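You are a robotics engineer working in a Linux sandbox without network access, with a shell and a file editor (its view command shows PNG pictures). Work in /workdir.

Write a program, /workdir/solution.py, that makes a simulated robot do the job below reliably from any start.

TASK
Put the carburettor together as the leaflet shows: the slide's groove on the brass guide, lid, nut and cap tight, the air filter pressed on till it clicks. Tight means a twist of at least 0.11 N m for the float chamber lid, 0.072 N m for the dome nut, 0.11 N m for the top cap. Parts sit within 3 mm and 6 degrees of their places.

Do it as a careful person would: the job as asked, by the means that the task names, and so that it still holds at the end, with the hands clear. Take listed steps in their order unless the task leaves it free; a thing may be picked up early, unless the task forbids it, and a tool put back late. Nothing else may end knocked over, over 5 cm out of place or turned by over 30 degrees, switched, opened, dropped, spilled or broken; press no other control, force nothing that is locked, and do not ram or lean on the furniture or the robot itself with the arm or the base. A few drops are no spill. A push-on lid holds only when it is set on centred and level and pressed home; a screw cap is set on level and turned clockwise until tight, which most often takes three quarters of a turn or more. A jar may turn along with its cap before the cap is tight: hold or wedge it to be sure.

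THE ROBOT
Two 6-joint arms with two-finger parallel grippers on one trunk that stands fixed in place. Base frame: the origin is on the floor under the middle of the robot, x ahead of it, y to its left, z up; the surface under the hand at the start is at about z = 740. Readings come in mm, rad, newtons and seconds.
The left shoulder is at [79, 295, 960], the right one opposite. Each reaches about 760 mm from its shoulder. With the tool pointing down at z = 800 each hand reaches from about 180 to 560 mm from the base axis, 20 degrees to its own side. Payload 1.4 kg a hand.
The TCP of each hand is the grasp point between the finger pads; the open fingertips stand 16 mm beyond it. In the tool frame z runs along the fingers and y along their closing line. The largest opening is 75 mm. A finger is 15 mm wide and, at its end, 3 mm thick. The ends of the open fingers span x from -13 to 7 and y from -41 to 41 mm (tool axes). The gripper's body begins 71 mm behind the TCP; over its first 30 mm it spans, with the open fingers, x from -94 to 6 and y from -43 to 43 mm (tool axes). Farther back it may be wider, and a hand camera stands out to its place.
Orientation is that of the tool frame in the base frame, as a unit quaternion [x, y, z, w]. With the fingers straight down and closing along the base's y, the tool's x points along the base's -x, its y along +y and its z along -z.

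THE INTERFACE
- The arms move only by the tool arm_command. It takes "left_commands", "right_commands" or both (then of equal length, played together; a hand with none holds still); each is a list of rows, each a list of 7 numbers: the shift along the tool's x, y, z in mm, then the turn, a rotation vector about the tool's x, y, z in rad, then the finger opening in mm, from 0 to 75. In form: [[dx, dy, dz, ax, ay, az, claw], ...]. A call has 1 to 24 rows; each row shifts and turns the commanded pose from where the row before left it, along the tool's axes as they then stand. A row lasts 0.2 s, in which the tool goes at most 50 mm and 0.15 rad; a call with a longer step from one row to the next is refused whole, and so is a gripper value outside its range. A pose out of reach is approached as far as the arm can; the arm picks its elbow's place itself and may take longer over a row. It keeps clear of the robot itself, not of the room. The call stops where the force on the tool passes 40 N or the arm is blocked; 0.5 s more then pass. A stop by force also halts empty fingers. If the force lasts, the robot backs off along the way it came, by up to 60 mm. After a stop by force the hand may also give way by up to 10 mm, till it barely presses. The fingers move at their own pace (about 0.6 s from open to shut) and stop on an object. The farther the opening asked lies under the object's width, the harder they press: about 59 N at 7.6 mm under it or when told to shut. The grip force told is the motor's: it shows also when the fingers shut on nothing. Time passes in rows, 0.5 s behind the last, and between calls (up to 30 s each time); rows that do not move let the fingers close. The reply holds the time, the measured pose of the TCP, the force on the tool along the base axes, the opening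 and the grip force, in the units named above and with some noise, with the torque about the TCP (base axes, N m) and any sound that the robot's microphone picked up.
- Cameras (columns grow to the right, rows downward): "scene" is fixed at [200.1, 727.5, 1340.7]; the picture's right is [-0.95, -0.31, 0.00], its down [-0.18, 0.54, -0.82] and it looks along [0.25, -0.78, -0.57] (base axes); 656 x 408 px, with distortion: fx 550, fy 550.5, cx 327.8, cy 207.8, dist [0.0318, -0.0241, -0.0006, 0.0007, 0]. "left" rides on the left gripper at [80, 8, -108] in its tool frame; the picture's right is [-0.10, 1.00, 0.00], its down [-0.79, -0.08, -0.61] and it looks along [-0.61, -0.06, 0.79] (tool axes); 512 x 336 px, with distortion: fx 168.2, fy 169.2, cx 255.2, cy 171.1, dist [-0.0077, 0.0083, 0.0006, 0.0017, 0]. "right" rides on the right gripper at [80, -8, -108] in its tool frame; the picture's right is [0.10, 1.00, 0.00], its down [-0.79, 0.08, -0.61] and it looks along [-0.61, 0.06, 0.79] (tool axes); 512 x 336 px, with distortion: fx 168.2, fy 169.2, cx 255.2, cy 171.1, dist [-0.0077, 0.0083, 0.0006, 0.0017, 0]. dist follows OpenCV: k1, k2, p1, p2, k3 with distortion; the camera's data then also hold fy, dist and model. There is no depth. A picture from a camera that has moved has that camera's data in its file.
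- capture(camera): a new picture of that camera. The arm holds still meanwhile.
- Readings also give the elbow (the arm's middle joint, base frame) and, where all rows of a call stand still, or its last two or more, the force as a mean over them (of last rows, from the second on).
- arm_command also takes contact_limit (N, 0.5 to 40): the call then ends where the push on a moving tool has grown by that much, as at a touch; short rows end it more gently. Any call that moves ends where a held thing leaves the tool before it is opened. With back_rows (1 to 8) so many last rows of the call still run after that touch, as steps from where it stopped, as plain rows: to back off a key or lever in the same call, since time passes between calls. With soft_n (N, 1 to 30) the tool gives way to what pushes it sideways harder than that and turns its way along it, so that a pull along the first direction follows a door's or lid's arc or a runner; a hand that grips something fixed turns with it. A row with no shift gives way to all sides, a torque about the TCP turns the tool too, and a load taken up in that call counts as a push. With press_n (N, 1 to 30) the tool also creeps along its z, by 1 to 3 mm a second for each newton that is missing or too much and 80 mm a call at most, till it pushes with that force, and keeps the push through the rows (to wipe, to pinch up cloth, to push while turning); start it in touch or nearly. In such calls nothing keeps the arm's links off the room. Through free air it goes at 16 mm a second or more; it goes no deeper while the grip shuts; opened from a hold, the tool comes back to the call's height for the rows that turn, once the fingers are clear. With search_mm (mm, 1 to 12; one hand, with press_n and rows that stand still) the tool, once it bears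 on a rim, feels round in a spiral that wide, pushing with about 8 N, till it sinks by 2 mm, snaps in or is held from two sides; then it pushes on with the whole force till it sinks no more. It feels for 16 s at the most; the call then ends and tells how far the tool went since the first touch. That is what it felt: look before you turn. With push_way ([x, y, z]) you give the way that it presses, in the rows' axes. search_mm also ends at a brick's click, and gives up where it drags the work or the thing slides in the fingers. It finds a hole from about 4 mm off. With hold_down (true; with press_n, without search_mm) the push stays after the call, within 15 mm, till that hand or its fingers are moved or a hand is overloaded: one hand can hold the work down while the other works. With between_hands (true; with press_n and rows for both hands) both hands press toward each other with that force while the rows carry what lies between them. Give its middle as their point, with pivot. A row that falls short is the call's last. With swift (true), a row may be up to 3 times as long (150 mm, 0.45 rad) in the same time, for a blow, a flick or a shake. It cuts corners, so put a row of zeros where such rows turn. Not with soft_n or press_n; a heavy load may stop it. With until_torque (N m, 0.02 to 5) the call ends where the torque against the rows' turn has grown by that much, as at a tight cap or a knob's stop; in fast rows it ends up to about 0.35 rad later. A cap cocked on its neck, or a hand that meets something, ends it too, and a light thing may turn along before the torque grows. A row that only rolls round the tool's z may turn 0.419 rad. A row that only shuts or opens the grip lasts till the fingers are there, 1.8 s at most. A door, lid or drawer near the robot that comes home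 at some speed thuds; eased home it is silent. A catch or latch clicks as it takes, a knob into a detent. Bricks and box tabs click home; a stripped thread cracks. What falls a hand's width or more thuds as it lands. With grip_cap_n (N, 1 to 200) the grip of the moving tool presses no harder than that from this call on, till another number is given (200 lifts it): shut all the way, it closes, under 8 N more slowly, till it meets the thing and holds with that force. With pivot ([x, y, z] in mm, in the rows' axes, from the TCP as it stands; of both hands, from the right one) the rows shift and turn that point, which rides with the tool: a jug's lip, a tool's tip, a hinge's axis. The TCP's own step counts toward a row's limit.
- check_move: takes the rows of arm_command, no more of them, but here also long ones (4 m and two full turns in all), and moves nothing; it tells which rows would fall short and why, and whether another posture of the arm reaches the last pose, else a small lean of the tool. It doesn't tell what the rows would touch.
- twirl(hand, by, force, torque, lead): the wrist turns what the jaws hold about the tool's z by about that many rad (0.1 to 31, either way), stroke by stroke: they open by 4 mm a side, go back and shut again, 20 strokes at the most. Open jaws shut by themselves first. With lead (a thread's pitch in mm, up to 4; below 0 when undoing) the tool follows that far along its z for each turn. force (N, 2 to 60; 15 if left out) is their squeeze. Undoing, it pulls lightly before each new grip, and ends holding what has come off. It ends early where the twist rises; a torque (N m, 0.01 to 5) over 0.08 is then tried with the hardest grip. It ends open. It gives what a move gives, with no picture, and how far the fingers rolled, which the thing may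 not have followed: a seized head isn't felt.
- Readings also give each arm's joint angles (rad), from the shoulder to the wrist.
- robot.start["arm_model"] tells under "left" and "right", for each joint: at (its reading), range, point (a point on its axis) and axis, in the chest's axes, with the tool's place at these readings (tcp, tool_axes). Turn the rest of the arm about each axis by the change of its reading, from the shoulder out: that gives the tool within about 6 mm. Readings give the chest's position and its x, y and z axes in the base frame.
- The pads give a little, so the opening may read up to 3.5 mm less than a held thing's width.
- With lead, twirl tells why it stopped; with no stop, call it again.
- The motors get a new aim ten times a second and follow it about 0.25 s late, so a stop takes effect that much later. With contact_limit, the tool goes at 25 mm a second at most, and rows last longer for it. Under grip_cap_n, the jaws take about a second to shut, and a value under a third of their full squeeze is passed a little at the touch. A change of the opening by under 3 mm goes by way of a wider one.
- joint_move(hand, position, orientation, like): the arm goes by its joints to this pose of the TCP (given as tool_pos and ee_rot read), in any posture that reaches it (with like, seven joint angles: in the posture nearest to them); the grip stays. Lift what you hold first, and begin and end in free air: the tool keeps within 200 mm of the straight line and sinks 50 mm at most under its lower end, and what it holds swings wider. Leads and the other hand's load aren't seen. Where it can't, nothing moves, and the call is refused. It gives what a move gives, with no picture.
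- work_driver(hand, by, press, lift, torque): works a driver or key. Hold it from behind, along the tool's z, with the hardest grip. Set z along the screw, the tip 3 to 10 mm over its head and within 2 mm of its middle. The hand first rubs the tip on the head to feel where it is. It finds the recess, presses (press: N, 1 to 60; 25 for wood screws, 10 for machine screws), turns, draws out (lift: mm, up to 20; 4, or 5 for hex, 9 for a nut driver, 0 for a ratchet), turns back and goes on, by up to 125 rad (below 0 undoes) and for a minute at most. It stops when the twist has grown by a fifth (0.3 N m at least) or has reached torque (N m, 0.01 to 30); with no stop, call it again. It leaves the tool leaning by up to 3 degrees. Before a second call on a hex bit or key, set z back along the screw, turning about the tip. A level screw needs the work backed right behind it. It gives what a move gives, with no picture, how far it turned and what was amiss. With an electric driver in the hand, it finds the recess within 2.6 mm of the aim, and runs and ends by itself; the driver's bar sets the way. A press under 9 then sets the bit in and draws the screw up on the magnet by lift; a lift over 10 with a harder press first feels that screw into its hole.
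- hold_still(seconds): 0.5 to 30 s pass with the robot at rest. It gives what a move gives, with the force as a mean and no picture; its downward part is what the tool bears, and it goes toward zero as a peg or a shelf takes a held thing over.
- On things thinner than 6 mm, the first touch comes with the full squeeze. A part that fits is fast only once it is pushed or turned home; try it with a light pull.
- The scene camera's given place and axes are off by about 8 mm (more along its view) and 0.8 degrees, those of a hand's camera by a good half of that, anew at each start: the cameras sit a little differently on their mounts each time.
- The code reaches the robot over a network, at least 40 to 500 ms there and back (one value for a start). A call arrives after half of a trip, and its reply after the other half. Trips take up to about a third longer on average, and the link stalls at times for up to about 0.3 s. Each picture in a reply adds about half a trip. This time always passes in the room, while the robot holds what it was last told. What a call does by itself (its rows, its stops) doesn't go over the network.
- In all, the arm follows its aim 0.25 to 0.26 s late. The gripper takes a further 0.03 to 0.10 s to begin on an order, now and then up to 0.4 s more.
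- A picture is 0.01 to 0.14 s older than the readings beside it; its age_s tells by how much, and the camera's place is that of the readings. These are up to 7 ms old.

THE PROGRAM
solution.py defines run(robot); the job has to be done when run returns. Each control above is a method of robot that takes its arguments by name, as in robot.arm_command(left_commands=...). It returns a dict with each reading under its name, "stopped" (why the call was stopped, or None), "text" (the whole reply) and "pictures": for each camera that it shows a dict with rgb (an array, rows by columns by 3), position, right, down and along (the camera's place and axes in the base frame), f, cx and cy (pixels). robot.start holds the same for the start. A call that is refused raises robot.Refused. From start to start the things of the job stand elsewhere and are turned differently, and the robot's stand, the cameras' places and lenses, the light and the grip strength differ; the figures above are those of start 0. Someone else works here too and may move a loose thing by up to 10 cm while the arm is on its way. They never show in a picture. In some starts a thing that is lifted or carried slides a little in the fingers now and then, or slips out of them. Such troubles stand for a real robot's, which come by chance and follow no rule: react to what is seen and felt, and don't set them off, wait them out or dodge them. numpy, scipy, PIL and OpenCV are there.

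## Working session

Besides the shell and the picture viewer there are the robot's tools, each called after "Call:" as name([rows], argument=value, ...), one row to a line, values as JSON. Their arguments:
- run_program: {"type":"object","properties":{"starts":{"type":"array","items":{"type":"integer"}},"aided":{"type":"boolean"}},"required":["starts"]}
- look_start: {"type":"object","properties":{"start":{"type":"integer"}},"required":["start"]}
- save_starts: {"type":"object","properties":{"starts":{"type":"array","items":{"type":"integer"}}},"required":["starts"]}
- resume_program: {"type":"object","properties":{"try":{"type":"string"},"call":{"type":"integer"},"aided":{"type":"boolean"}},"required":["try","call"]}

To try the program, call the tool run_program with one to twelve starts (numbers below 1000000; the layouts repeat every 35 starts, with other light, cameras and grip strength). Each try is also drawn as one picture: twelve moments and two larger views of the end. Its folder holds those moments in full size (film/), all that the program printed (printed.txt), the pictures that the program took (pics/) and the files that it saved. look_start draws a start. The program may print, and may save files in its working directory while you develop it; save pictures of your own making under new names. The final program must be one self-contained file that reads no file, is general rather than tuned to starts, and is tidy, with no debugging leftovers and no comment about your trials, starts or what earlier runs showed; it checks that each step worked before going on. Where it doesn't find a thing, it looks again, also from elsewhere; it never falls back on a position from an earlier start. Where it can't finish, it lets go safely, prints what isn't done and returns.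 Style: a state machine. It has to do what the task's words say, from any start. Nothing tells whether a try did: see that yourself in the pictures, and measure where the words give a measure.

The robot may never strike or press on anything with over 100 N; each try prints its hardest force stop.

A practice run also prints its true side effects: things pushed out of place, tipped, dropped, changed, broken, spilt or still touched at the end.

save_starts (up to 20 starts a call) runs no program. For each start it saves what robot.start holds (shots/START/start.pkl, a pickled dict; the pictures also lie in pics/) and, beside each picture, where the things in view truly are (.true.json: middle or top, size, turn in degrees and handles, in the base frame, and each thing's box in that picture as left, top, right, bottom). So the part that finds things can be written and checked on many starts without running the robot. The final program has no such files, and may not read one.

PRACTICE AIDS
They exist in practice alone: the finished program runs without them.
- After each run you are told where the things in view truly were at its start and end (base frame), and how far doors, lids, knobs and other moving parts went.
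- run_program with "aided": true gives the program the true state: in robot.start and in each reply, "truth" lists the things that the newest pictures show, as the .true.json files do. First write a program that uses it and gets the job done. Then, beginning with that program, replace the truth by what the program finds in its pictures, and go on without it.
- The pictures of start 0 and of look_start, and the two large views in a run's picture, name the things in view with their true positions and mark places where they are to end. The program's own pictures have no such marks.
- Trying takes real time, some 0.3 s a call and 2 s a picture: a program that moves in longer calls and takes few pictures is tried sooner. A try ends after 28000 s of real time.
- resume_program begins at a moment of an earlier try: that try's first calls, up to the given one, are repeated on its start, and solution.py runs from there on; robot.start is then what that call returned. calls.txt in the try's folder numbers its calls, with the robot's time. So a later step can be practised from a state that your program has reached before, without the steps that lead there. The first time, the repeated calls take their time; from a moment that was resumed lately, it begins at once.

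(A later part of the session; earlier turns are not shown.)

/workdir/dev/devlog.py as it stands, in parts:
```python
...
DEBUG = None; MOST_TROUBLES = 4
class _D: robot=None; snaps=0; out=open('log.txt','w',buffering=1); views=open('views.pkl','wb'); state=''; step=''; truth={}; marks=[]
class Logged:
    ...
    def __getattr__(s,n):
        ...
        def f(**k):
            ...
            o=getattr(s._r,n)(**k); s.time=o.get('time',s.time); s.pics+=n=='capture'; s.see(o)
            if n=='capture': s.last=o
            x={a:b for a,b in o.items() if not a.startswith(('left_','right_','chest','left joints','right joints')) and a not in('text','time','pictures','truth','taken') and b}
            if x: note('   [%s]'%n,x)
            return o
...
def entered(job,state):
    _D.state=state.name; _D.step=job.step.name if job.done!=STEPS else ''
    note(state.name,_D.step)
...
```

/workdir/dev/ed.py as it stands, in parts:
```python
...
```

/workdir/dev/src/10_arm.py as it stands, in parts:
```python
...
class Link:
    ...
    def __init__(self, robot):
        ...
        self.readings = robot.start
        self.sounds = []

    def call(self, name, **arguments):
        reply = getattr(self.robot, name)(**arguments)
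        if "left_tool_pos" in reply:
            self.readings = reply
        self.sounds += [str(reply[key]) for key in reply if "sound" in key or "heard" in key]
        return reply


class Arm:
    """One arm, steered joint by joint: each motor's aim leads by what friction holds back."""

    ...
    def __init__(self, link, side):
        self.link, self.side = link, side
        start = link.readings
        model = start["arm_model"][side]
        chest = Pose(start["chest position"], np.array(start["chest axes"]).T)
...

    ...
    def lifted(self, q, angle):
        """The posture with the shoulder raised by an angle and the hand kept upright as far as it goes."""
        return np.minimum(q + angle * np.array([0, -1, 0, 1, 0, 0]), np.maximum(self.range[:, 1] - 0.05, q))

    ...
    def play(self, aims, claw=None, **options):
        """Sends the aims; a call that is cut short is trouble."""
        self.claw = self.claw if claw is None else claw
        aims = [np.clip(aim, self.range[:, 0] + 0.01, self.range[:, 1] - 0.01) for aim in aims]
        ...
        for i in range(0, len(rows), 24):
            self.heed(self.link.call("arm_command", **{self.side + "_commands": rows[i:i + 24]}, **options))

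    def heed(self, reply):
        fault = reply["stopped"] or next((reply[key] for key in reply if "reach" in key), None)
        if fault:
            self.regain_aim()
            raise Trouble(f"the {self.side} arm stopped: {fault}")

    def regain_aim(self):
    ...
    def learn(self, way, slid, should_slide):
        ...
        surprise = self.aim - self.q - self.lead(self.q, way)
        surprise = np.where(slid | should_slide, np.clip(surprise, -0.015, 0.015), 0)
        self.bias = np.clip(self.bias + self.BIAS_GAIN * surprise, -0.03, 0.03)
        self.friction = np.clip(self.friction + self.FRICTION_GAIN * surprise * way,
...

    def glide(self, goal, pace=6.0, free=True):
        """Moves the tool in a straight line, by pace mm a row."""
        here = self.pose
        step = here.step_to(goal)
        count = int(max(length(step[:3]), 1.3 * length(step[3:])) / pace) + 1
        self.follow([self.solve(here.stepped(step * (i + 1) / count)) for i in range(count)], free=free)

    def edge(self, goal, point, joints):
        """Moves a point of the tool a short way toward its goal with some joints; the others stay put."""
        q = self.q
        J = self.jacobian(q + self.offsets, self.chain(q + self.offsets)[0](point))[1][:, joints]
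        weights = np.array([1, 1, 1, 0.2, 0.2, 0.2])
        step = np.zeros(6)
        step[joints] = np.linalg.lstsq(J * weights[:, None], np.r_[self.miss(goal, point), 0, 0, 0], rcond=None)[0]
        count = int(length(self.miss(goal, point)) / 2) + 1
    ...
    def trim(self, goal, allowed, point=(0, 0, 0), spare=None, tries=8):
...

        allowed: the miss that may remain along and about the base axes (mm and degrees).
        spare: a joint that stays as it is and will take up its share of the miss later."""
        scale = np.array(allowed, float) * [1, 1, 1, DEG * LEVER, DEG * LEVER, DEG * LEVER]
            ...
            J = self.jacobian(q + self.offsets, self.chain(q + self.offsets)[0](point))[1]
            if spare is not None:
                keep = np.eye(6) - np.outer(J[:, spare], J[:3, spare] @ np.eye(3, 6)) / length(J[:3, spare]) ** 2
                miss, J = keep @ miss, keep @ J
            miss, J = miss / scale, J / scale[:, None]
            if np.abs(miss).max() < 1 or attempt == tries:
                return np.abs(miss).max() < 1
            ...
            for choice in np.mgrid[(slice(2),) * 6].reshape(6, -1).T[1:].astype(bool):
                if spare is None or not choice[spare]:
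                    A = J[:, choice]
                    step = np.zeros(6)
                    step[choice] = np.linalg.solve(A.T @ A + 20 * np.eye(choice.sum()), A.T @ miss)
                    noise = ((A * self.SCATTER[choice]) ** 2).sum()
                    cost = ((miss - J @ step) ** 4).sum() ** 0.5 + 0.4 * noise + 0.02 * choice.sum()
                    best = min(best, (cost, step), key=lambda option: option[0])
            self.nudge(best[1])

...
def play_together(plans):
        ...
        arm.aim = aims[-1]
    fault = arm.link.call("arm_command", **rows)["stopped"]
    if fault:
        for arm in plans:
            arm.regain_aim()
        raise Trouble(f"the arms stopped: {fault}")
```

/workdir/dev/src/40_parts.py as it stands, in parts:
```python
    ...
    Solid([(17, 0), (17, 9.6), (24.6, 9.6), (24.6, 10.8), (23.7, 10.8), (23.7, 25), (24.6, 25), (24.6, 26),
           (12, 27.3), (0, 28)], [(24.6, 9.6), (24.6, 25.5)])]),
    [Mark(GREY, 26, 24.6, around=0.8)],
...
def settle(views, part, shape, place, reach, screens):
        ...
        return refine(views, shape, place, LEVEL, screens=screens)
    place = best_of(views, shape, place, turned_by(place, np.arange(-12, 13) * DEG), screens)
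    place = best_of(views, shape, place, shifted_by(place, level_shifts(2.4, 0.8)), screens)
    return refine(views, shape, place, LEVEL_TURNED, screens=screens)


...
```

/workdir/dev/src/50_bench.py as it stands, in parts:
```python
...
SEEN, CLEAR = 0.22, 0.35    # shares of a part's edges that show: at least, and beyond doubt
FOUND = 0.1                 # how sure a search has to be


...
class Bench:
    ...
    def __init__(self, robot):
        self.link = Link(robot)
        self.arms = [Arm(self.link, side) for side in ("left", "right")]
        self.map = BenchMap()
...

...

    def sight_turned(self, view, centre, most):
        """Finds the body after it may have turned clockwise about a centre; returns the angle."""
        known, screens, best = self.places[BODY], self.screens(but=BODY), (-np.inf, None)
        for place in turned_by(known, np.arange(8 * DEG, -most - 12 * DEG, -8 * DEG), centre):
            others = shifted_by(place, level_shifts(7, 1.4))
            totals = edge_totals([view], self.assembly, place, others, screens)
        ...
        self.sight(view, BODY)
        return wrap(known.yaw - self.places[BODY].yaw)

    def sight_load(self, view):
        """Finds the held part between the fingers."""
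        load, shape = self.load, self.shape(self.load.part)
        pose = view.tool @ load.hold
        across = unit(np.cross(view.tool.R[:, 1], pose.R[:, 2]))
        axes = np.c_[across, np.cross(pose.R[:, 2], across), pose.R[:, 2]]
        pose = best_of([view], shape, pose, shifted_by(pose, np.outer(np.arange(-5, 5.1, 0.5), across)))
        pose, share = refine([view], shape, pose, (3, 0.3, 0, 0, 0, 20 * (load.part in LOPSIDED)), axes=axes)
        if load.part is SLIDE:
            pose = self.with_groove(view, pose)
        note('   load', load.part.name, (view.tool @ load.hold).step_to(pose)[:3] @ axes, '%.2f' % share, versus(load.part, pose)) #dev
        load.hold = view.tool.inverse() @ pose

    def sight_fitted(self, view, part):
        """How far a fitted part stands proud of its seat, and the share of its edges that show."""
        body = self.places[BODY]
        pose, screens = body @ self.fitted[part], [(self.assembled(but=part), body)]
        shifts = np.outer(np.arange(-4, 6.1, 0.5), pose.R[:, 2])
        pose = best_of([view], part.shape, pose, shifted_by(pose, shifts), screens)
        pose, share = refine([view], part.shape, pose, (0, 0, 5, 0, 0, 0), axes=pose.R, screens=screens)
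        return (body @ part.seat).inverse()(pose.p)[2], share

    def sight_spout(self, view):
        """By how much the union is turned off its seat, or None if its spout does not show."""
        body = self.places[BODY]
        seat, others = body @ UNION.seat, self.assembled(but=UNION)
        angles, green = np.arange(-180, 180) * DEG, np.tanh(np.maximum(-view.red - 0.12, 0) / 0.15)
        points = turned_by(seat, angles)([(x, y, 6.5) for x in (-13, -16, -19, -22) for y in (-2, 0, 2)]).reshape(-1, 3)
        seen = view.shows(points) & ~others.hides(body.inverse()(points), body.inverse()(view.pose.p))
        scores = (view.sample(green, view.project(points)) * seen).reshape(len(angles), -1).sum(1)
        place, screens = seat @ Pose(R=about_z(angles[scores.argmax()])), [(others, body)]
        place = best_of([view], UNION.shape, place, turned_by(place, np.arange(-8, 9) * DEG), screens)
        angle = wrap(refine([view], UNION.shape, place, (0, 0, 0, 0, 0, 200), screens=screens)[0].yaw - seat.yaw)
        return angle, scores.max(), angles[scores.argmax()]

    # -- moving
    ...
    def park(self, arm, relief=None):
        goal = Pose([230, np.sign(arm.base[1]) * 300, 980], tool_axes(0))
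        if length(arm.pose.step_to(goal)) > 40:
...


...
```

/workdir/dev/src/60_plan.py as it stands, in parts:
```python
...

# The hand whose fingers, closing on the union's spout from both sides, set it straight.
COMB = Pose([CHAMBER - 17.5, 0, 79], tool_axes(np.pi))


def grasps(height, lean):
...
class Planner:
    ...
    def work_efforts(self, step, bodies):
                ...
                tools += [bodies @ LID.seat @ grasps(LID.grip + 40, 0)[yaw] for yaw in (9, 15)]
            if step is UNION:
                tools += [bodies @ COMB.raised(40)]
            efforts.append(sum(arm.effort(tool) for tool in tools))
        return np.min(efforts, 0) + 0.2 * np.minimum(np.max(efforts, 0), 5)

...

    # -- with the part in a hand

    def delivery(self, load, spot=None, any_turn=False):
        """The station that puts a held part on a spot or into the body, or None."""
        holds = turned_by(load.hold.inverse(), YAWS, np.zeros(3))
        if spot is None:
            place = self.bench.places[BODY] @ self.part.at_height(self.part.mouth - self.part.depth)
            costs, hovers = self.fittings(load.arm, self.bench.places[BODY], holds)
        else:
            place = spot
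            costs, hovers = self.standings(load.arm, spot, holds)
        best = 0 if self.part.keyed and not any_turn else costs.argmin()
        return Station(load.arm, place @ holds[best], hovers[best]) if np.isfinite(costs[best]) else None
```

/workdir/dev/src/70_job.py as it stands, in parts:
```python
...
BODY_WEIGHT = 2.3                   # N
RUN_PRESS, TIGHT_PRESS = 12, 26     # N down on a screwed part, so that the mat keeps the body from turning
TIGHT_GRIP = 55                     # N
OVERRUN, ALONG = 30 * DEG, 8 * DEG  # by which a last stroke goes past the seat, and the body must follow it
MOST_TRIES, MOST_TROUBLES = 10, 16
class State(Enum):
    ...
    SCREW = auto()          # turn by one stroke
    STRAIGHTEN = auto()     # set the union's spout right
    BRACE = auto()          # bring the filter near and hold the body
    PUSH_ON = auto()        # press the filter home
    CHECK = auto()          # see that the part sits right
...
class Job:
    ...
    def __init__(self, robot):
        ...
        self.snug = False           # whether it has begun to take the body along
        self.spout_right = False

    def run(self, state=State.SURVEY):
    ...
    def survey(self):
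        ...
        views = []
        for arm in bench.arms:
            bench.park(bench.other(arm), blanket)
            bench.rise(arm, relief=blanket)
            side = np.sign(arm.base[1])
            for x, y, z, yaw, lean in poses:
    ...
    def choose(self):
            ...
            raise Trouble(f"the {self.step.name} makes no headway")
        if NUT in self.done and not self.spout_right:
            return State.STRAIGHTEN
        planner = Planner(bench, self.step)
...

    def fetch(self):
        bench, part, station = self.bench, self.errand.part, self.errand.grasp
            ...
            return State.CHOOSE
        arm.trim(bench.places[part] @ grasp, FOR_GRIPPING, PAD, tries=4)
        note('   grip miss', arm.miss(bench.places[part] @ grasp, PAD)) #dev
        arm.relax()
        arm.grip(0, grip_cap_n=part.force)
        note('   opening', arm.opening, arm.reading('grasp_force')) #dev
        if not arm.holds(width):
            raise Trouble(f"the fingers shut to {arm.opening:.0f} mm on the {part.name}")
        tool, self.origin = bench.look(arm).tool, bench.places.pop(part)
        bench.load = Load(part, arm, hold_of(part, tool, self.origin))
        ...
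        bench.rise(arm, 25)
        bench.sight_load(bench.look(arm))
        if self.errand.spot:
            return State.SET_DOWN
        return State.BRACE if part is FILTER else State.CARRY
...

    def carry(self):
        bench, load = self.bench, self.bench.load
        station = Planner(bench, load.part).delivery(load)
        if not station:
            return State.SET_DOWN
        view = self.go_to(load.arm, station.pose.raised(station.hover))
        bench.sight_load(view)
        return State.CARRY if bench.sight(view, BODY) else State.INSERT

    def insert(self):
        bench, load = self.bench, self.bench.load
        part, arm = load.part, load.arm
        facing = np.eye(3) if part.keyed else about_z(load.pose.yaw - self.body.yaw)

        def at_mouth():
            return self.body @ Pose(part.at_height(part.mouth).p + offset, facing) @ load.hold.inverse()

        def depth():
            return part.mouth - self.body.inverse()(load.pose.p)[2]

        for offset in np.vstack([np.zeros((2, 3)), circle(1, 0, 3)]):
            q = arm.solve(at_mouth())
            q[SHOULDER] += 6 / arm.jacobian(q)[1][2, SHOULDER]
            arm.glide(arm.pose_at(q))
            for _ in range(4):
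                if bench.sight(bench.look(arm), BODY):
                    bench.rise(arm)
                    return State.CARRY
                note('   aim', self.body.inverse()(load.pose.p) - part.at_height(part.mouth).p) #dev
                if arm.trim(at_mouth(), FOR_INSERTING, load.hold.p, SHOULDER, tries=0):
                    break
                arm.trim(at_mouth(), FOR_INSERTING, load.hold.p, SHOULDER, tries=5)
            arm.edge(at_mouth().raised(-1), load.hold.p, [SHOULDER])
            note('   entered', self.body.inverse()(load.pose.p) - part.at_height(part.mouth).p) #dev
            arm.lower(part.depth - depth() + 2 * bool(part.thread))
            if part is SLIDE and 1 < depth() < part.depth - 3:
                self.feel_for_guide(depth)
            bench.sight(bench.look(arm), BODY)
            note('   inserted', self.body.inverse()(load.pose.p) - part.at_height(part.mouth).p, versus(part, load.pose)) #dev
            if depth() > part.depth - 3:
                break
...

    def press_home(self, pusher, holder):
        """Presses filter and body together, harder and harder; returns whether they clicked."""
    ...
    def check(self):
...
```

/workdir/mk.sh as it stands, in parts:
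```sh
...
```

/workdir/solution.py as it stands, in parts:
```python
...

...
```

```bash
cd /workdir/dev; python - <<'E'
from ed import sub
sub('10_arm',
'''        self.sounds = []

''','''        self.sounds = []
        self.arms = []

    def heed(self, reply):
        """A call that is cut short is trouble, and leaves both arms' aims unknown."""
        fault = reply["stopped"] or next((reply[key] for key in reply if "reach" in key), None)
        if fault:
            for arm in self.arms:
                arm.regain_aim()
            raise Trouble(f"the arm stopped: {fault}")

''',
"        self.link, self.side = link, side\n","        self.link, self.side = link, side\n        link.arms.append(self)\n",
'''            self.heed(self.link.call("arm_command", **{self.side + "_commands": rows[i:i + 24]}, **options))

    def heed(self, reply):
        fault = reply["stopped"] or next((reply[key] for key in reply if "reach" in key), None)
        if fault:
            self.regain_aim()
            raise Trouble(f"the {self.side} arm stopped: {fault}")
''','''            self.link.heed(self.link.call("arm_command", **{self.side + "_commands": rows[i:i + 24]}, **options))
''',
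'''        """Sends the aims; a call that is cut short is trouble."""
''','',
'''    fault = arm.link.call("arm_command", **rows)["stopped"]
    if fault:
        for arm in plans:
            arm.regain_aim()
        raise Trouble(f"the arms stopped: {fault}")
''','''    arm.link.heed(arm.link.call("arm_command", **rows))
''',
'''        surprise = np.where(slid | should_slide, np.clip(surprise, -0.015, 0.015), 0)
''','''        if np.abs(surprise * slid).max() > 0.045:
            note('   aim lost', surprise * 1000) #dev
            return self.regain_aim()
        surprise = np.where(slid | should_slide, np.clip(surprise, -0.015, 0.015), 0)
''',
'''        """Moves the tool in a straight line, by pace mm a row."""
        here = self.pose
        step = here.step_to(goal)
        count = int(max(length(step[:3]), 1.3 * length(step[3:])) / pace) + 1
        self.follow([self.solve(here.stepped(step * (i + 1) / count)) for i in range(count)], free=free)
''','''        """Moves the tool in a straight line, by pace mm a row."""
        here = self.pose
        step = here.step_to(goal)
        count = int(max(length(step[:3]), 1.3 * length(step[3:])) / pace) + 1
        self.follow([self.solve(here.stepped(step * (i + 1) / count)) for i in range(count)], free=free)

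    def unbend(self):
        """Takes joints that have come too near their ends back into their range."""
        q = self.q
        if self.room(q) < 0.03:
            inside = np.clip(q, np.maximum(self.range[:, 0] + 0.05, [-9, -9, 0.5, -9, -9, -9]), self.range[:, 1] - 0.05)
            self.follow(list(np.linspace(q, inside, 4)[1:]), free=False)
''',
'''        spare: a joint that stays as it is and will take up its share of the miss later."""''','''        spare: a joint that will take up its share of the miss later, which may be 3 mm."""''',
'''            if spare is not None:
                keep = np.eye(6) - np.outer(J[:, spare], J[:3, spare] @ np.eye(3, 6)) / length(J[:3, spare]) ** 2
                miss, J = keep @ miss, keep @ J
            miss, J = miss / scale, J / scale[:, None]
''','''            weights = np.diag(1 / scale)
            if spare is not None:
                way = J[:, spare] / length(J[:3, spare])
                share = way * [1, 1, 1, 0, 0, 0]
                weights = np.vstack([weights @ (np.eye(6) - np.outer(way, share)), share / 3])
            miss, J = weights @ miss, weights @ J
''',
'''                if spare is None or not choice[spare]:
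                    A = J[:, choice]
                    step = np.zeros(6)
                    step[choice] = np.linalg.solve(A.T @ A + 20 * np.eye(choice.sum()), A.T @ miss)
                    noise = ((A * self.SCATTER[choice]) ** 2).sum()
                    cost = ((miss - J @ step) ** 4).sum() ** 0.5 + 0.4 * noise + 0.02 * choice.sum()
                    best = min(best, (cost, step), key=lambda option: option[0])
''','''                A, step = J[:, choice], np.zeros(6)
                step[choice] = np.linalg.solve(A.T @ A + 20 * np.eye(choice.sum()), A.T @ miss)
                noise = ((A * self.SCATTER[choice]) ** 2).sum()
                cost = ((miss - J @ step) ** 4).sum() ** 0.5 + 0.4 * noise + 0.02 * choice.sum()
                best = min(best, (cost, step), key=lambda option: option[0])
''',
'''        """The posture with the shoulder raised by an angle and the hand kept upright as far as it goes."""
        return''','''        """A low posture with the shoulder raised by an angle and the hand kept upright as far as it goes."""
        angle = angle * np.clip((TABLE + 230 - self.pose_at(q).p[2]) / 100, 0, 1)
        return''')
sub('40_parts',
'''    place = best_of(views, shape, place, turned_by(place, np.arange(-12, 13) * DEG), screens)
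    place = best_of(views, shape, place, shifted_by(place, level_shifts(2.4, 0.8)), screens)
    return''','''    for _ in range(4):
        before = place.yaw
        place = best_of(views, shape, place, turned_by(place, np.arange(-14, 15) * DEG), screens)
        place = best_of(views, shape, place, shifted_by(place, level_shifts(2.4, 0.8)), screens)
        if abs(wrap(place.yaw - before)) < 5 * DEG:
            break
    return''',
"[(24.6, 9.6), (24.6, 25.5)])]),","[(17, 0), (24.6, 9.6), (24.6, 25.5)])]),")
s=open('src/50_bench.py').read()
a=s.index('    def sight_load('); b=s.index('    def sight_fitted(')
s=s[:a]+'''    def sight_load(self, view):
        """Finds the held part between the fingers; returns whether it has slid there."""
        load, shape = self.load, self.shape(self.load.part)
        known = view.tool @ load.hold
        across = unit(np.cross(view.tool.R[:, 1], known([0, 0, shape.height / 2]) - view.pose.p))
        axes = np.c_[across, view.tool.R[:, 1], np.cross(across, view.tool.R[:, 1])]
        pose = best_of([view], shape, known, shifted_by(known, np.outer(np.arange(-6, 6.1, 0.5), across)))
        pose, share = refine([view], shape, pose, (3, 0.3, 0, 0, 0, 0), axes=axes)
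        if load.part in LOPSIDED:
            pose, share = refine([view], shape, pose, (0.5, 0.3, 0, 0, 0, 20))
        slid = abs((pose.p - known.p) @ across) > SLID
        if load.part is SLIDE:
            self.groove *= not slid
            pose = self.with_groove(view, pose)
        note('   load', load.part.name, known.step_to(pose)[:3] @ axes, '%.2f' % share, versus(load.part, pose), 'SLID' * bool(slid)) #dev
        load.hold = view.tool.inverse() @ pose
        return slid

    def sight_facing(self, view):
        """Finds the held filter behind the body from the other hand, which looks along the tube."""
        known, screens = self.load.pose, [(self.assembly, self.places[BODY])]
        pose = best_of([view], FILTER.shape, known, shifted_by(known, level_shifts(6, 0.6) @ known.R.T), screens)
        pose, share = refine([view], FILTER.shape, pose, (3, 3, 0, 0, 0, 0), axes=pose.R, screens=screens)
        note('   facing', known.step_to(pose)[:3], '%.2f' % share, versus(FILTER, pose)) #dev
        if share > SEEN and length(pose.p - known.p) > 1:
            self.load.hold = self.load.arm.pose.inverse() @ pose

'''+s[b:]
open('src/50_bench.py','w').write(s)
sub('50_bench',
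'''        place, screens = seat @ Pose(R=about_z(angles[scores.argmax()])), [(others, body)]
''','''        if scores.max() < 2.5:
            return None
        place, screens = seat @ Pose(R=about_z(angles[scores.argmax()])), [(others, body)]
''',
"        return angle, scores.max(), angles[scores.argmax()]\n","        self.put_on(UNION, UNION.seat @ Pose(R=about_z(angle)))\n        return angle\n",
"FOUND = 0.1                 # how sure a search has to be","FOUND = 0.1                 # how sure a search has to be\nSLID = 1.6                  # mm by which a held part must have moved to count as slid",
'''    def sight_turned(self, view, centre, most):
        """Finds the body after it may have turned clockwise about a centre; returns the angle."""
        known, screens, best = self.places[BODY], self.screens(but=BODY), (-np.inf, None)
        for place in turned_by(known, np.arange(8 * DEG, -most - 12 * DEG, -8 * DEG), centre):
''','''    def sight_turned(self, view, centre, most):
        """Finds the body after it may have turned about a centre by up to an angle; returns by how much it has."""
        known, screens, best = self.places[BODY], self.screens(but=BODY), (-np.inf, None)
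        for place in turned_by(known, np.sign(most) * np.arange(-8 * DEG, abs(most) + 12 * DEG, 8 * DEG), centre):
''',
"        return wrap(known.yaw - self.places[BODY].yaw)","        return wrap(self.places[BODY].yaw - known.yaw)",
"goal = Pose([230, np.sign(arm.base[1]) * 300, 980], tool_axes(0))","goal = Pose([270, np.sign(arm.base[1]) * 300, 980], tool_axes(0))",
'''        self.arms = [Arm(self.link, side) for side in ("left", "right")]''','''        self.arms = [Arm(self.link, side) for side in ("left", "right")]''')
sub('60_plan',
'''
# The hand whose fingers, closing on the union's spout from both sides, set it straight.
COMB = Pose([CHAMBER - 17.5, 0, 79], tool_axes(np.pi))
''','',
'''            if step is UNION:
                tools += [bodies @ COMB.raised(40)]
''','',
'''        holds = turned_by(load.hold.inverse(), YAWS, np.zeros(3))
        if spot is None:
            place = self.bench.places[BODY] @ self.part.at_height(self.part.mouth - self.part.depth)
            costs, hovers = self.fittings(load.arm, self.bench.places[BODY], holds)
        else:
            place = spot
            costs, hovers = self.standings(load.arm, spot, holds)
''','''        holds = turned_by(load.hold.inverse(), YAWS, np.zeros(3))
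        if spot is None:
            place = self.bench.places[BODY] @ self.part.at_height(self.part.mouth - self.part.depth)
            costs, hovers = self.fittings(load.arm, self.bench.places[BODY], holds.raised(3))
        else:
            place = spot
            costs, hovers = self.standings(load.arm, spot, holds.raised(6))
''',
'''    # -- with the part in a hand
''','''    def regrasp(self):
        """The station for gripping the part where it sits on the body."""
        place = self.bench.places[BODY] @ self.bench.fitted[self.part]
        costs, hovers = self.table(self.standings, place)
        costs[:, 2:] = np.inf
        return self.station(place, costs, hovers) if np.isfinite(costs.min()) else None

    # -- with the part in a hand
''')
s=open('src/70_job.py').read()
a=s.index('    def carry('); b=s.index('    def press_home(')
s=s[:a]+'''    def carry(self):
        bench, load = self.bench, self.bench.load
        station = Planner(bench, load.part).delivery(load)
        if not station:
            return State.SET_DOWN
        view = self.go_to(load.arm, station.pose.raised(station.hover))
        if self.has_slid(view):
            return State.SET_DOWN
        return State.CARRY if bench.sight(view, BODY) else State.INSERT

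    def insert(self):
        bench, load = self.bench, self.bench.load
        part, arm = load.part, load.arm
        facing = np.eye(3) if part.keyed else about_z(load.pose.yaw - self.body.yaw)

        def at_mouth():
            return self.body @ Pose(part.at_height(part.mouth).p + offset, facing) @ load.hold.inverse()

        def over_mouth():
            q = arm.solve(at_mouth())
            q[SHOULDER] += 7 / arm.jacobian(q)[1][2, SHOULDER]
            return arm.pose_at(q)

        def depth():
            return part.mouth - self.body.inverse()(load.pose.p)[2]

        for offset in np.vstack([np.zeros((2, 3)), circle(1, 0, 3)]):
            arm.glide(over_mouth().raised(1.5))
            for look in range(4):
                view = bench.look(arm)
                slid = look == 0 and self.has_slid(view)
                if bench.sight(view, BODY) or slid:
                    bench.rise(arm)
                    return State.SET_DOWN if slid else State.CARRY
                note('   aim', self.body.inverse()(load.pose.p) - part.at_height(part.mouth).p) #dev
                if arm.trim(over_mouth(), FOR_INSERTING, load.hold.p, SHOULDER, tries=0):
                    break
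                arm.trim(over_mouth(), FOR_INSERTING, load.hold.p, SHOULDER, tries=5)
            arm.edge(at_mouth().raised(-1), load.hold.p, [SHOULDER])
            note('   entered', self.body.inverse()(load.pose.p) - part.at_height(part.mouth).p) #dev
            arm.lower(part.depth - depth() + 2 * bool(part.thread))
            if part is SLIDE and 1 < depth() < part.depth - 3:
                self.feel_for_guide(depth)
            bench.sight(bench.look(arm), BODY)
            note('   inserted', self.body.inverse()(load.pose.p) - part.at_height(part.mouth).p, versus(part, load.pose)) #dev
            if depth() > part.depth - 3:
                break
            arm.glide(arm.pose.raised(depth() + 6), 3, free=False)
        else:
            raise Trouble(f"the {part.name} does not go in")
        if part.thread:
            self.stroke, self.turned, self.snug = Planner(bench, part).stroke(arm), 0.0, False
            bench.put_on(part, part.at_height(part.mouth - part.depth))
            bench.load = None
            return State.SCREW
        self.let_go(part.width + STROKE_SPARE)
        bench.put_on(part, part.seat)
        return State.CHECK

    def feel_for_guide(self, depth):
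        """Twists the slide to and fro in the bore till its groove takes the guide."""
        arm = self.bench.load.arm
        for twist in (10, -20, 30, -40):
            arm.relax()
            arm.follow(arm.arc(self.bench.load.pose.p, twist * DEG), free=False)
            arm.lower(SLIDE.depth - depth())
            note('   twist', twist, 'depth %.1f' % depth()) #dev
            if depth() > SLIDE.depth - 3:
                return
        self.bench.groove[:] = 0
        raise Trouble("the slide's groove does not take the guide")

    # -- screwing

    @property
    def nearly_tight(self):
        return self.snug or self.turned > self.step.thread - LAST_STROKE - 15 * DEG

    @property
    def spout_due(self):
        """Whether the union must be set straight now, before the nut locks it."""
        return self.step is NUT and NUT in self.bench.fitted and self.nearly_tight and not self.spout_right

    def stroke_start(self):
        ahead = Pose(R=about_z(-self.stroke.span * self.undoing))
        return self.body @ self.bench.fitted[self.step] @ ahead @ self.stroke.grasp

    def reach(self):
        arm, part = self.stroke.arm, self.step
        view = self.go_to(arm, self.stroke_start().raised(self.stroke.hover), part.width + STROKE_SPARE)
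        if self.bench.sight(view, BODY):
            return State.CHOOSE
        arm.glide(self.stroke_start().raised(4))
        self.bench.sight(self.bench.look(arm), BODY)
        return State.REGRIP

    def regrip(self):
        arm, part, start = self.stroke.arm, self.step, self.stroke_start()
        if np.isinf(arm.effort(start)):
            self.bench.rise(arm)
            return State.CHOOSE
        back = wrap(start.yaw - arm.pose.yaw - 1) + 1
        if back > ALONG:
            shares = np.linspace(1, 0, int(back / 0.11) + 2)[1:]
            swing = turned_by(start, -back * shares, self.body(part.seat.p)).raised(3 * np.sin(np.pi * shares) ** 0.5)
            arm.follow([arm.solve(pose) for pose in swing])
        self.take_hold(arm, start, part, TIGHT_GRIP if self.nearly_tight else part.force)
        return State.LOOSEN if self.undoing else State.SCREW

    def twist(self, angle, press):
        """Turns the gripped part while pressing on it and lets go; returns how far the body has followed."""
        bench, arm, part = self.bench, self.stroke.arm, self.step
        centre, before, force = self.body(part.seat.p), arm.pose.yaw, -UP * press
        inward = np.clip(CHAMBER / 2 - part.seat.p[0], -15, 15) * (press > RUN_PRESS)
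        bearing = self.body(part.seat.p + [inward, 0, 0])
        path = [arm.q] * 3 + arm.arc(centre, angle)
        arm.push(path, [force / 3, force * 2 / 3] + [force] * (len(path) - 2), bearing)
        angle = wrap(arm.pose.yaw - before)
        lag = (arm.aim - arm.q - arm.strain(arm.q, force, bearing)) * 1000; op = arm.opening; zz = arm.pose.p[2] - 756; tz = arm.reading('ft_torque')[2] #dev
        arm.relax()
        arm.grip(part.width + STROKE_SPARE)
        view = bench.look(arm)
        along = bench.sight_turned(view, centre, angle)
        self.turned -= angle - along
        left = max(1 - self.turned / part.thread, 0)
        bench.put_on(part, part.seat.raised(left * (part.mouth - part.depth - part.seat.p[2])))
        note('   stroke %.0f along %.0f turned %.0f proud %.1f share %.2f op %.1f tip %.1f lag %.0f' % (angle / DEG, along / DEG, self.turned / DEG, *bench.sight_fitted(view, part), op, zz, lag[5]), tz, truly(part)) #dev
        return abs(along)

    def screw(self):
        part, last = self.step, self.nearly_tight
        left = part.thread - self.turned
        angle = np.clip(left, 0, LAST_STROKE + 15 * DEG) + OVERRUN if last else left - LAST_STROKE
        along = self.twist(-min(max(angle, OVERRUN), self.stroke.span), TIGHT_PRESS if last else RUN_PRESS)
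        if along > ALONG and last:
            return State.CHECK
        if self.turned > part.thread + 2 * np.pi:
            raise Trouble(f"the {part.name} does not get tight")
        self.snug = along > ALONG
        if self.snug or self.spout_due:
            self.bench.rise(self.stroke.arm)
            return State.CHOOSE
        return State.REGRIP

    def loosen(self):
        self.twist(min(self.stroke.span, LAST_STROKE), LOOSE_PRESS)
        self.undoing = self.turned > self.step.thread - 20 * DEG
        self.snug = False
        self.bench.rise(self.stroke.arm)
        return State.CHOOSE

    def spout_error(self, arm):
        """By how much the union is turned off its seat; if its spout is hidden, the hand looks from elsewhere."""
        for swing in (0, 40, -80):
            pose = arm.pose.turned_about(self.body(UNION.seat.p), UP * swing * DEG).raised(25)
            if swing and np.isfinite(arm.effort(pose)):
                self.bench.travel(arm, pose)
            view = self.bench.look(arm)
            self.bench.sight(view, BODY)
            angle = self.bench.sight_spout(view)
            note('   spout', angle and '%.1f' % (angle / DEG), truly(UNION), truly(BODY)) #dev
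            if angle is not None:
                return angle
        raise Trouble("the union's spout is not in sight")

    def straighten(self):
        bench = self.bench
        self.bench.park(bench.other(self.arm))
        station = Planner(bench, UNION).regrasp()
        if not station:
            self.errand = Planner(bench, BODY).body_errand(UNION)
            return State.FETCH
        arm, known = station.arm, bench.fitted[UNION].yaw
        self.arm = arm
        bench.park(bench.other(arm))
        bench.travel(arm, station.pose.raised(station.hover), UNION.width + STROKE_SPARE)
        grasp = (self.body @ bench.fitted[UNION]).inverse() @ station.pose
        angle = self.spout_error(arm)
        self.spout_right = abs(angle) < 2.5 * DEG
        if self.spout_right or abs(wrap(angle - known)) > 25 * DEG:
            return State.CHOOSE
        grasp = UNION.seat @ Pose(R=about_z(known)) @ grasp
        bench.travel(arm, self.body @ grasp.raised(station.hover))
        arm.glide(self.body @ grasp.raised(5))
        bench.sight(bench.look(arm), BODY)
        self.take_hold(arm, self.body @ grasp, UNION, UNION.force)
        angle = np.clip(angle, -40 * DEG, 40 * DEG)
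        arm.follow(arm.arc(self.body(UNION.seat.p), -angle), free=False)
        bench.put_on(UNION, bench.fitted[UNION] @ Pose(R=about_z(-angle)))
        arm.relax()
        arm.grip(UNION.width + STROKE_SPARE)
        bench.rise(arm)
        return State.CHOOSE

    # -- the filter

    def push_pose(self, gap, height=0.0):
        return (self.body @ FILTER.seat @ self.bench.load.hold.inverse().raised(gap)).raised(height)

    def brace(self):
        bench, pusher = self.bench, self.bench.load.arm
        holder = bench.other(pusher)
        view = self.go_to(pusher, self.push_pose(PUSH_GAP, 40))
        if self.has_slid(view):
            return State.SET_DOWN
        if bench.sight(view, BODY):
            return State.BRACE if np.isfinite(Planner(bench, FILTER).push_cost(pusher, self.body)) else State.SET_DOWN
        bench.travel(holder, self.body @ BRACE @ Pose([0, 0, -BRACE_RUN]), BRACE_OPENING)
        pusher.glide(self.push_pose(PUSH_GAP, 2))
        bench.look(pusher)
        for back in (20, 3):
            view = bench.look(holder)
            if bench.sight(view, BODY):
                raise Trouble("the body has been moved")
            if back == 20:
                bench.sight_facing(view)
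            holder.glide(self.body @ BRACE @ Pose([0, 0, -back]))
        self.take_hold(holder, self.body @ BRACE, BODY, BODY.force)
        return State.PUSH_ON

    def push_on(self):
        bench, load = self.bench, self.bench.load
        pusher, holder = load.arm, bench.other(load.arm)
        for height in (0, 0, 2, -2):
            bench.sight(bench.look(pusher), BODY)
            pusher.glide(self.push_pose(12, height), 4)
            for _ in range(3):
                bench.sight(bench.look(pusher), BODY)
                note('   aim', (self.body @ FILTER.seat).inverse()(load.pose.p), versus(FILTER, load.pose)) #dev
                if pusher.trim(self.push_pose(12, height), FOR_PUSHING, load.hold.p, tries=0):
                    break
                pusher.trim(self.push_pose(12, height), FOR_PUSHING, load.hold.p, tries=5)
            pusher.edge(self.push_pose(0, height), load.hold.p, [joint for joint in range(6) if joint != SHOULDER])
            note('   touch', (self.body @ FILTER.seat).inverse()(load.pose.p)) #dev
            if self.press_home(pusher, holder):
                break
            pusher.glide(self.push_pose(PUSH_GAP, height), 4, free=False)
        else:
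            raise Trouble("the filter does not click")
        bench.put_on(FILTER, FILTER.seat)
        self.let_go(66)
        pusher.glide(pusher.pose @ Pose([0, 0, -50]))
        holder.grip(BRACE_OPENING)
        holder.glide(holder.pose @ Pose([0, 0, -BRACE_RUN]))
        self.arm = pusher
        return State.CHECK

'''+s[b:]
open('src/70_job.py','w').write(s)
sub('70_job',
"RUN_PRESS, TIGHT_PRESS = 12, 26     # N down on a screwed part, so that the mat keeps the body from turning",
"RUN_PRESS, TIGHT_PRESS, LOOSE_PRESS = 12, 26, 30    # N down on a screwed part, so that the mat holds the body",
"OVERRUN, ALONG = 30 * DEG, 8 * DEG  # by which a last stroke goes past the seat, and the body must follow it",
"LAST_STROKE, OVERRUN = 60 * DEG, 30 * DEG           # the last stroke starts and ends so far from the seat\nALONG = 8 * DEG                     # the body must follow the last stroke so far",
"    STRAIGHTEN = auto()     # set the union's spout right\n","    STRAIGHTEN = auto()     # set the union's spout right\n    LOOSEN = auto()         # turn the nut back if it has locked the union askew\n",
"        self.spout_right = False\n","        self.spout_right = self.undoing = False\n",
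"        if NUT in self.done and not self.spout_right:\n","        if self.spout_due and not self.undoing:\n",
'''        arm.trim(bench.places[part] @ grasp, FOR_GRIPPING, PAD, tries=4)
        note('   grip miss', arm.miss(bench.places[part] @ grasp, PAD)) #dev
        arm.relax()
        arm.grip(0, grip_cap_n=part.force)
        note('   opening', arm.opening, arm.reading('grasp_force')) #dev
        if not arm.holds(width):
            raise Trouble(f"the fingers shut to {arm.opening:.0f} mm on the {part.name}")
''','''        self.take_hold(arm, bench.places[part] @ grasp, part, part.force, width)
''',
'''        bench.sight_load(bench.look(arm))
        if self.errand.spot:
''','''        if self.has_slid(bench.look(arm)) or self.errand.spot:
''',
'''    def fetch(self):''','''    def take_hold(self, arm, pose, part, force, width=None):
        arm.trim(pose, FOR_GRIPPING, PAD, tries=4)
        miss = arm.miss(pose, PAD) #dev
        arm.relax()
        arm.grip(0, grip_cap_n=force)
        note('   grip miss', miss, 'opening', arm.opening) #dev
        if not arm.holds(width or part.width):
            raise Trouble(f"the fingers shut to {arm.opening:.0f} mm on the {part.name}")

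    def has_slid(self, view):
        """Whether the load has slid in the fingers, so that it has to be picked up anew."""
        slid = self.bench.sight_load(view)
        if slid:
            print(f"the {self.bench.load.part.name} has slid in the fingers")
        return slid

    def fetch(self):''',
'''        self.done.append(part)
''','''        if part is NUT and abs(self.spout_error(arm)) > 4.5 * DEG:
            self.spout_right, self.undoing = False, True
            return State.CHOOSE
        self.done.append(part)
''',
'''        if load:
            load.arm.glide(''','''        for arm in bench.arms:
            arm.unbend()
        if load:
            load.arm.glide(''')
sub('70_job',"        self.bench.park(bench.other(self.arm))\n        station = Planner(bench, UNION).regrasp()","        station = Planner(bench, UNION).regrasp()")
sub('devlog.py',"'truth','taken')","'truth','taken','stops so far')",
"            if n=='capture': s.last=o\n","            if n=='capture': s.last=o\n            pickle.dump((s.n,n,_D.state,{a:b for a,b in o.items() if a.startswith(('left_','right_','time'))},{a.side:(a.aim,a.bias,a.friction) for a in _D.arms}),_D.calls); _D.calls.flush()\n",
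"state=''; step='';","calls=open('calls.pkl','wb'); arms=[]; state=''; step='';",
"    _D.state=state.name;","    _D.arms=job.bench.arms; _D.state=state.name;")
E
/workdir/mk.sh; python t19.py '[0,12,14,27]'
```

```text
0 11  flo:L0 lid:L0/90 uni:L0 nut:L0/120 sli:L0 (spr R0) spr:L0 (cap R20) cap:L0/120 (bod L0 370,120/150) fil:L50 3s
12 10  flo:L0 (bod L0 310,-10/-165) lid:R0/90 uni:L0 nut:L0/120 sli:L0 spr:R20 cap:R0/120 (bod L0 380,50/150) fil:L50 3s
14 15  (flo R0) flo:L0 lid:L0/60 (uni R35) uni:L0 (nut R20) nut:L0/120 (sli R20) sli:L0 spr:L0 (cap L20) cap:L0/120 (bod L0 390,60/150) (fil R20) fil:L50 4s
27 11  flo:L0 lid:L0/90 (uni R-20) uni:R0 nut:R0/120 sli:L0 spr:R0 cap:R0/120 (bod R0 390,-20/29) (fil L-20) fil:R50 3s
```

Call:
run_program(starts=[0,5,12,27,2,3], aided=true)

```text
start 0: the program ran to its end; ended at 1607 s after 834 calls; force stops 0; side effects: none; picture: runs/036_start0/film.png
truly, at the start (base frame, mm): carburettor body middle [416.0, 129.0, 778.0], turned 180.0 degrees; brass float middle [384.0, -61.0, 758.0], turned 13.0 degrees; fuel union middle [295.0, 170.0, 745.0], turned 158.0 degrees; throttle slide middle [287.0, -36.0, 757.0], turned 119.0 degrees; slide spring middle [496.0, -111.0, 755.0], turned -169.0 degrees; float chamber lid middle [266.0, 62.0, 757.0], turned 159.0 degrees; dome nut middle [509.0, 177.0, 748.0], turned 75.0 degrees; top cap middle [523.0, -29.0, 754.0], turned -26.0 degrees; air filter middle [431.0, 10.0, 754.0], turned -180.0 degrees; sprocket middle [525.0, 390.0, 761.0], turned -70.0 degrees; wheel hub middle [525.0, 555.0, 768.0], turned -90.0 degrees
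truly, at the end (base frame, mm): carburettor body middle [461.0, -19.0, 766.0], turned 107.0 degrees; fuel union middle [443.0, -58.0, 758.0], turned 107.0 degrees; float chamber lid middle [446.0, -51.0, 761.0], turned 109.0 degrees; dome nut middle [429.0, -56.0, 761.0], turned -71.0 degrees; top cap middle [412.0, -17.0, 778.0], turned 108.0 degrees; air filter middle [465.0, -15.0, 814.0], turned -174.0 degrees; carburettor leaflet middle [753.0, 73.0, 873.0], turned -86.0 degrees; sprocket middle [525.0, 390.0, 761.0], turned -70.0 degrees
the filter has slid in the fingers
the filter has slid in the fingers
PUSH_ON: the arm stopped: stopped in row 5 (right hand): the arm was blocked; the commanded pose is now the measured one
Traceback (most recent call last):
  File "solution.py", line 1169, in find
    scores = colour_scores(views, masks, part.marks[:1] if part in LOPSIDED else part.marks, places)
  File "solution.py", line 1130, in colour_scores
    weight = view.sample(free, pixels) * nearness
             ~~~~~~~~~~~^^^^^^^^^^^^^^
  File "solution.py", line 646, in sample
    values = cv2.remap(image, flat, None, cv2.INTER_LINEAR)
cv2.error: OpenCV(4.12.0) /io/opencv/modules/imgproc/src/imgwarp.cpp:1703: error: (-215:Assertion failed) !_map1.empty() in function 'remap'

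flo@35 lid@65 uni@207 nut@236 sli@435 spr@478 cap@537 fil@670 calls 834 pics 180 real 1802 s cpu 98

start 5: the program ran to its end; ended at 1570 s after 824 calls; force stops 0; side effects: none; picture: runs/036_start5/film.png
truly, at the start (base frame, mm): carburettor body middle [430.0, -66.0, 778.0], turned -79.0 degrees; brass float middle [570.0, -165.0, 758.0], turned 139.0 degrees; fuel union middle [381.0, 95.0, 745.0], turned 123.0 degrees; throttle slide middle [589.0, 4.0, 757.0], turned -14.0 degrees; slide spring middle [503.0, -126.0, 755.0], turned -58.0 degrees; float chamber lid middle [363.0, 32.0, 757.0], turned -16.0 degrees; dome nut middle [454.0, -178.0, 748.0], turned 131.0 degrees; top cap middle [320.0, -160.0, 754.0], turned 44.0 degrees; air filter middle [520.0, -4.0, 754.0], turned 70.0 degrees; sprocket middle [525.0, 240.0, 761.0], turned -70.0 degrees
truly, at the end (base frame, mm): carburettor body middle [391.0, -14.0, 778.0], turned 149.0 degrees; fuel union middle [422.0, -27.0, 807.0], turned 148.0 degrees; float chamber lid middle [416.0, -23.0, 802.0], turned -138.0 degrees; dome nut middle [416.0, -23.0, 820.0], turned 80.0 degrees; top cap middle [376.0, 0.0, 825.0], turned 50.0 degrees; air filter middle [397.0, 35.0, 774.0], turned 149.0 degrees; sprocket middle [525.0, 240.0, 761.0], turned -70.0 degrees; wheel hub middle [525.0, 405.0, 768.0], turned -90.0 degrees
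the cap has slid in the fingers
the filter has slid in the fingers
the filter has slid in the fingers
The carburettor is put together.
flo@34 lid@86 uni@227 nut@265 sli@454 spr@522 cap@560 fil@688 @819 calls 824 pics 181 real 1748 s cpu 99

start 12: the program ran to its end; ended at 1394 s after 718 calls; force stops 0; side effects: cb top is still touched; picture: runs/036_start12/film.png
truly, at the start (base frame, mm): carburettor body middle [452.0, 124.0, 778.0], turned -78.0 degrees; brass float middle [529.0, 190.0, 758.0], turned 30.0 degrees; fuel union middle [342.0, 256.0, 745.0], turned -174.0 degrees; throttle slide middle [250.0, -60.0, 757.0], turned 37.0 degrees; slide spring middle [276.0, 48.0, 755.0], turned -4.0 degrees; float chamber lid middle [467.0, 24.0, 757.0], turned 148.0 degrees; dome nut middle [264.0, 3.0, 748.0], turned -128.0 degrees; top cap middle [425.0, -61.0, 754.0], turned -3.0 degrees; air filter middle [317.0, 155.0, 754.0], turned -102.0 degrees; sprocket middle [525.0, 390.0, 761.0], turned -70.0 degrees; wheel hub middle [525.0, 555.0, 768.0], turned -90.0 degrees
truly, at the end (base frame, mm): carburettor body middle [442.0, 123.0, 778.0], turned -136.0 degrees; fuel union middle [462.0, 149.0, 807.0], turned -140.0 degrees; float chamber lid middle [457.0, 144.0, 802.0], turned 160.0 degrees; dome nut middle [457.0, 144.0, 820.0], turned -94.0 degrees; top cap middle [427.0, 112.0, 838.0], turned -18.0 degrees; air filter middle [317.0, 155.0, 754.0], turned -102.0 degrees; sprocket middle [525.0, 390.0, 761.0], turned -70.0 degrees; carburettor leaflet middle [756.0, 67.0, 873.0], turned -93.0 degrees
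Traceback (most recent call last):
  File "solution.py", line 1169, in find
    scores = colour_scores(views, masks, part.marks[:1] if part in LOPSIDED else part.marks, places)
  File "solution.py", line 1130, in colour_scores
    weight = view.sample(free, pixels) * nearness
             ~~~~~~~~~~~^^^^^^^^^^^^^^
  File "solution.py", line 646, in sample
    values = cv2.remap(image, flat, None, cv2.INTER_LINEAR)
cv2.error: OpenCV(4.12.0) /io/opencv/modules/imgproc/src/imgwarp.cpp:1703: error: (-215:Assertion failed) !_map1.empty() in function 'remap'

flo@35 lid@71 uni@374 nut@409 sli@583 spr@634 cap@689 calls 718 pics 147 real 1435 s cpu 83

start 27: the program ran to its end; ended at 3447 s after 1670 calls; force stops 0; side effects: cb body is still touched; cb filter is still touched; picture: runs/036_start27/film.png
truly, at the start (base frame, mm): carburettor body middle [345.0, -40.0, 778.0], turned -151.0 degrees; brass float middle [439.0, 78.0, 758.0], turned 49.0 degrees; fuel union middle [236.0, -62.0, 745.0], turned 167.0 degrees; throttle slide middle [334.0, 142.0, 757.0], turned -144.0 degrees; slide spring middle [513.0, -123.0, 755.0], turned -13.0 degrees; float chamber lid middle [247.0, 148.0, 757.0], turned 39.0 degrees; dome nut middle [433.0, -155.0, 748.0], turned -51.0 degrees; top cap middle [451.0, -3.0, 754.0], turned -168.0 degrees; air filter middle [195.0, -120.0, 754.0], turned 3.0 degrees; wheel hub middle [475.0, 455.0, 768.0], turned -90.0 degrees; sprocket middle [475.0, 290.0, 761.0], turned -70.0 degrees
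truly, at the end (base frame, mm): carburettor body middle [295.0, 277.0, 957.0], turned 79.0 degrees; fuel union middle [312.0, 238.0, 968.0], turned 77.0 degrees; float chamber lid middle [310.0, 246.0, 966.0], turned 41.0 degrees; top cap middle [335.0, 285.0, 988.0], turned 75.0 degrees; air filter middle [274.0, -303.0, 983.0], turned -81.0 degrees; sprocket middle [475.0, 290.0, 761.0], turned -70.0 degrees; wheel hub middle [475.0, 455.0, 768.0], turned -90.0 degrees
the filter has slid in the fingers
the filter has slid in the fingers
the filter has slid in the fingers
the filter has slid in the fingers
the filter has slid in the fingers
CHOOSE: the filter makes no headway
the filter has slid in the fingers
the filter has slid in the fingers
the filter has slid in the fingers
the filter has slid in the fingers
the filter has slid in the fingers
the filter has slid in the fingers
the filter has slid in the fingers
CHOOSE: the filter makes no headway
the filter has slid in the fingers
the filter has slid in the fingers
the filter has slid in the fingers
the filter has slid in the fingers
the filter has slid in the fingers
the filter has slid in the fingers
the filter has slid in the fingers
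the filter has slid in the fingers
the filter has slid in the fingers
the filter has slid in the fingers
CHOOSE: the filter makes no headway
the filter has slid in the fingers
PUSH_ON: the arm stopped: stopped in row 5 (left hand): the arm was blocked; the commanded pose is now the measured one
Not fitted: filter
flo@35 lid@64 uni@213 nut@275 sli@465 spr@500 cap@541 fil@663 fil@966 fil@1241 fil@1277 fil@1578 calls 1670 pics 366 real 3465 s cpu 175

start 2: the program ran to its end; ended at 2055 s after 1051 calls; force stops 0; side effects: cb filter is still touched; picture: runs/036_start2/film.png
truly, at the start (base frame, mm): carburettor body middle [424.0, 9.0, 778.0], turned -107.0 degrees; brass float middle [524.0, -130.0, 758.0], turned 70.0 degrees; fuel union middle [343.0, -95.0, 745.0], turned -90.0 degrees; throttle slide middle [482.0, 162.0, 757.0], turned -42.0 degrees; slide spring middle [244.0, -70.0, 755.0], turned -62.0 degrees; float chamber lid middle [415.0, -116.0, 757.0], turned -98.0 degrees; dome nut middle [274.0, 7.0, 748.0], turned -75.0 degrees; top cap middle [265.0, 94.0, 754.0], turned 6.0 degrees; air filter middle [329.0, 71.0, 754.0], turned 9.0 degrees; sprocket middle [475.0, 290.0, 761.0], turned -70.0 degrees; wheel hub middle [475.0, 455.0, 768.0], turned -90.0 degrees; carburettor leaflet middle [707.0, -8.0, 873.0], turned -89.0 degrees
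truly, at the end (base frame, mm): carburettor body middle [216.0, -315.0, 953.0], turned 88.0 degrees; fuel union middle [205.0, -347.0, 980.0], turned 89.0 degrees; float chamber lid middle [208.0, -341.0, 976.0], turned -140.0 degrees; dome nut middle [200.0, -340.0, 992.0], turned -122.0 degrees; top cap middle [199.0, -294.0, 996.0], turned 149.0 degrees; air filter middle [258.0, -297.0, 969.0], turned -74.0 degrees; sprocket middle [475.0, 290.0, 761.0], turned -70.0 degrees; wheel hub middle [475.0, 455.0, 768.0], turned -90.0 degrees
the nut has slid in the fingers
the nut has slid in the fingers
the nut has slid in the fingers
the nut has slid in the fingers
REGRIP: a pose is out of reach
the spring has slid in the fingers
PUSH_ON: the arm stopped: stopped in row 5 (left hand): the arm was blocked; the commanded pose is now the measured one
SET_DOWN: the arm stopped: stopped in row 11 (right hand): the arm was blocked; the commanded pose is now the measured one
SET_DOWN: the arm stopped: stopped in row 8 (right hand): the arm was blocked; the commanded pose is now the measured one
Not fitted: filter
flo@35 lid@68 uni@305 nut@336 sli@681 spr@735 cap@830 fil@938 calls 1051 pics 214 real 2213 s cpu 112

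start 3: the program ran to its end; ended at 2377 s after 1040 calls; force stops 0; side effects: none; picture: runs/036_start3/film.png
truly, at the start (base frame, mm): carburettor body middle [493.0, 2.0, 778.0], turned 76.0 degrees; brass float middle [292.0, 98.0, 758.0], turned 11.0 degrees; fuel union middle [399.0, 26.0, 745.0], turned -101.0 degrees; throttle slide middle [422.0, -158.0, 757.0], turned 167.0 degrees; slide spring middle [461.0, 179.0, 755.0], turned -107.0 degrees; float chamber lid middle [356.0, 157.0, 757.0], turned -24.0 degrees; dome nut middle [455.0, 80.0, 748.0], turned 11.0 degrees; top cap middle [318.0, -13.0, 754.0], turned 79.0 degrees; air filter middle [273.0, -132.0, 754.0], turned 17.0 degrees; sprocket middle [525.0, 340.0, 761.0], turned -70.0 degrees; carburettor leaflet middle [676.0, 26.0, 873.0], turned -83.0 degrees; wheel hub middle [525.0, 505.0, 768.0], turned -90.0 degrees
truly, at the end (base frame, mm): carburettor body middle [364.0, -5.0, 778.0], turned 31.0 degrees; fuel union middle [338.0, -25.0, 807.0], turned 27.0 degrees; float chamber lid middle [344.0, -22.0, 802.0], turned 177.0 degrees; dome nut middle [344.0, -22.0, 820.0], turned -71.0 degrees; top cap middle [384.0, 1.0, 825.0], turned 131.0 degrees; air filter middle [404.0, -33.0, 774.0], turned -149.0 degrees; sprocket middle [525.0, 340.0, 761.0], turned -70.0 degrees; wheel hub middle [525.0, 505.0, 768.0], turned -90.0 degrees
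FETCH: the arm stopped: stopped in row 6 (left hand): the held thing left the tool; the commanded pose is now the measured one
the lid has slipped out
the lid has slid in the fingers
SET_DOWN: the arm stopped: stopped in row 1 (left hand): the held thing left the tool; the commanded pose is now the measured one
the lid has slipped out
the nut has slid in the fingers
the filter has slid in the fingers
the filter has slid in the fingers
the filter has slid in the fingers
PUSH_ON: the arm stopped: stopped in row 5 (left hand): the arm was blocked; the commanded pose is now the measured one
the filter has slid in the fingers
The carburettor is put together.
flo@35 lid@70 uni@348 nut@383 sli@590 spr@637 cap@675 fil@779 @1035 calls 1040 pics 234 real 2378 s cpu 152
```

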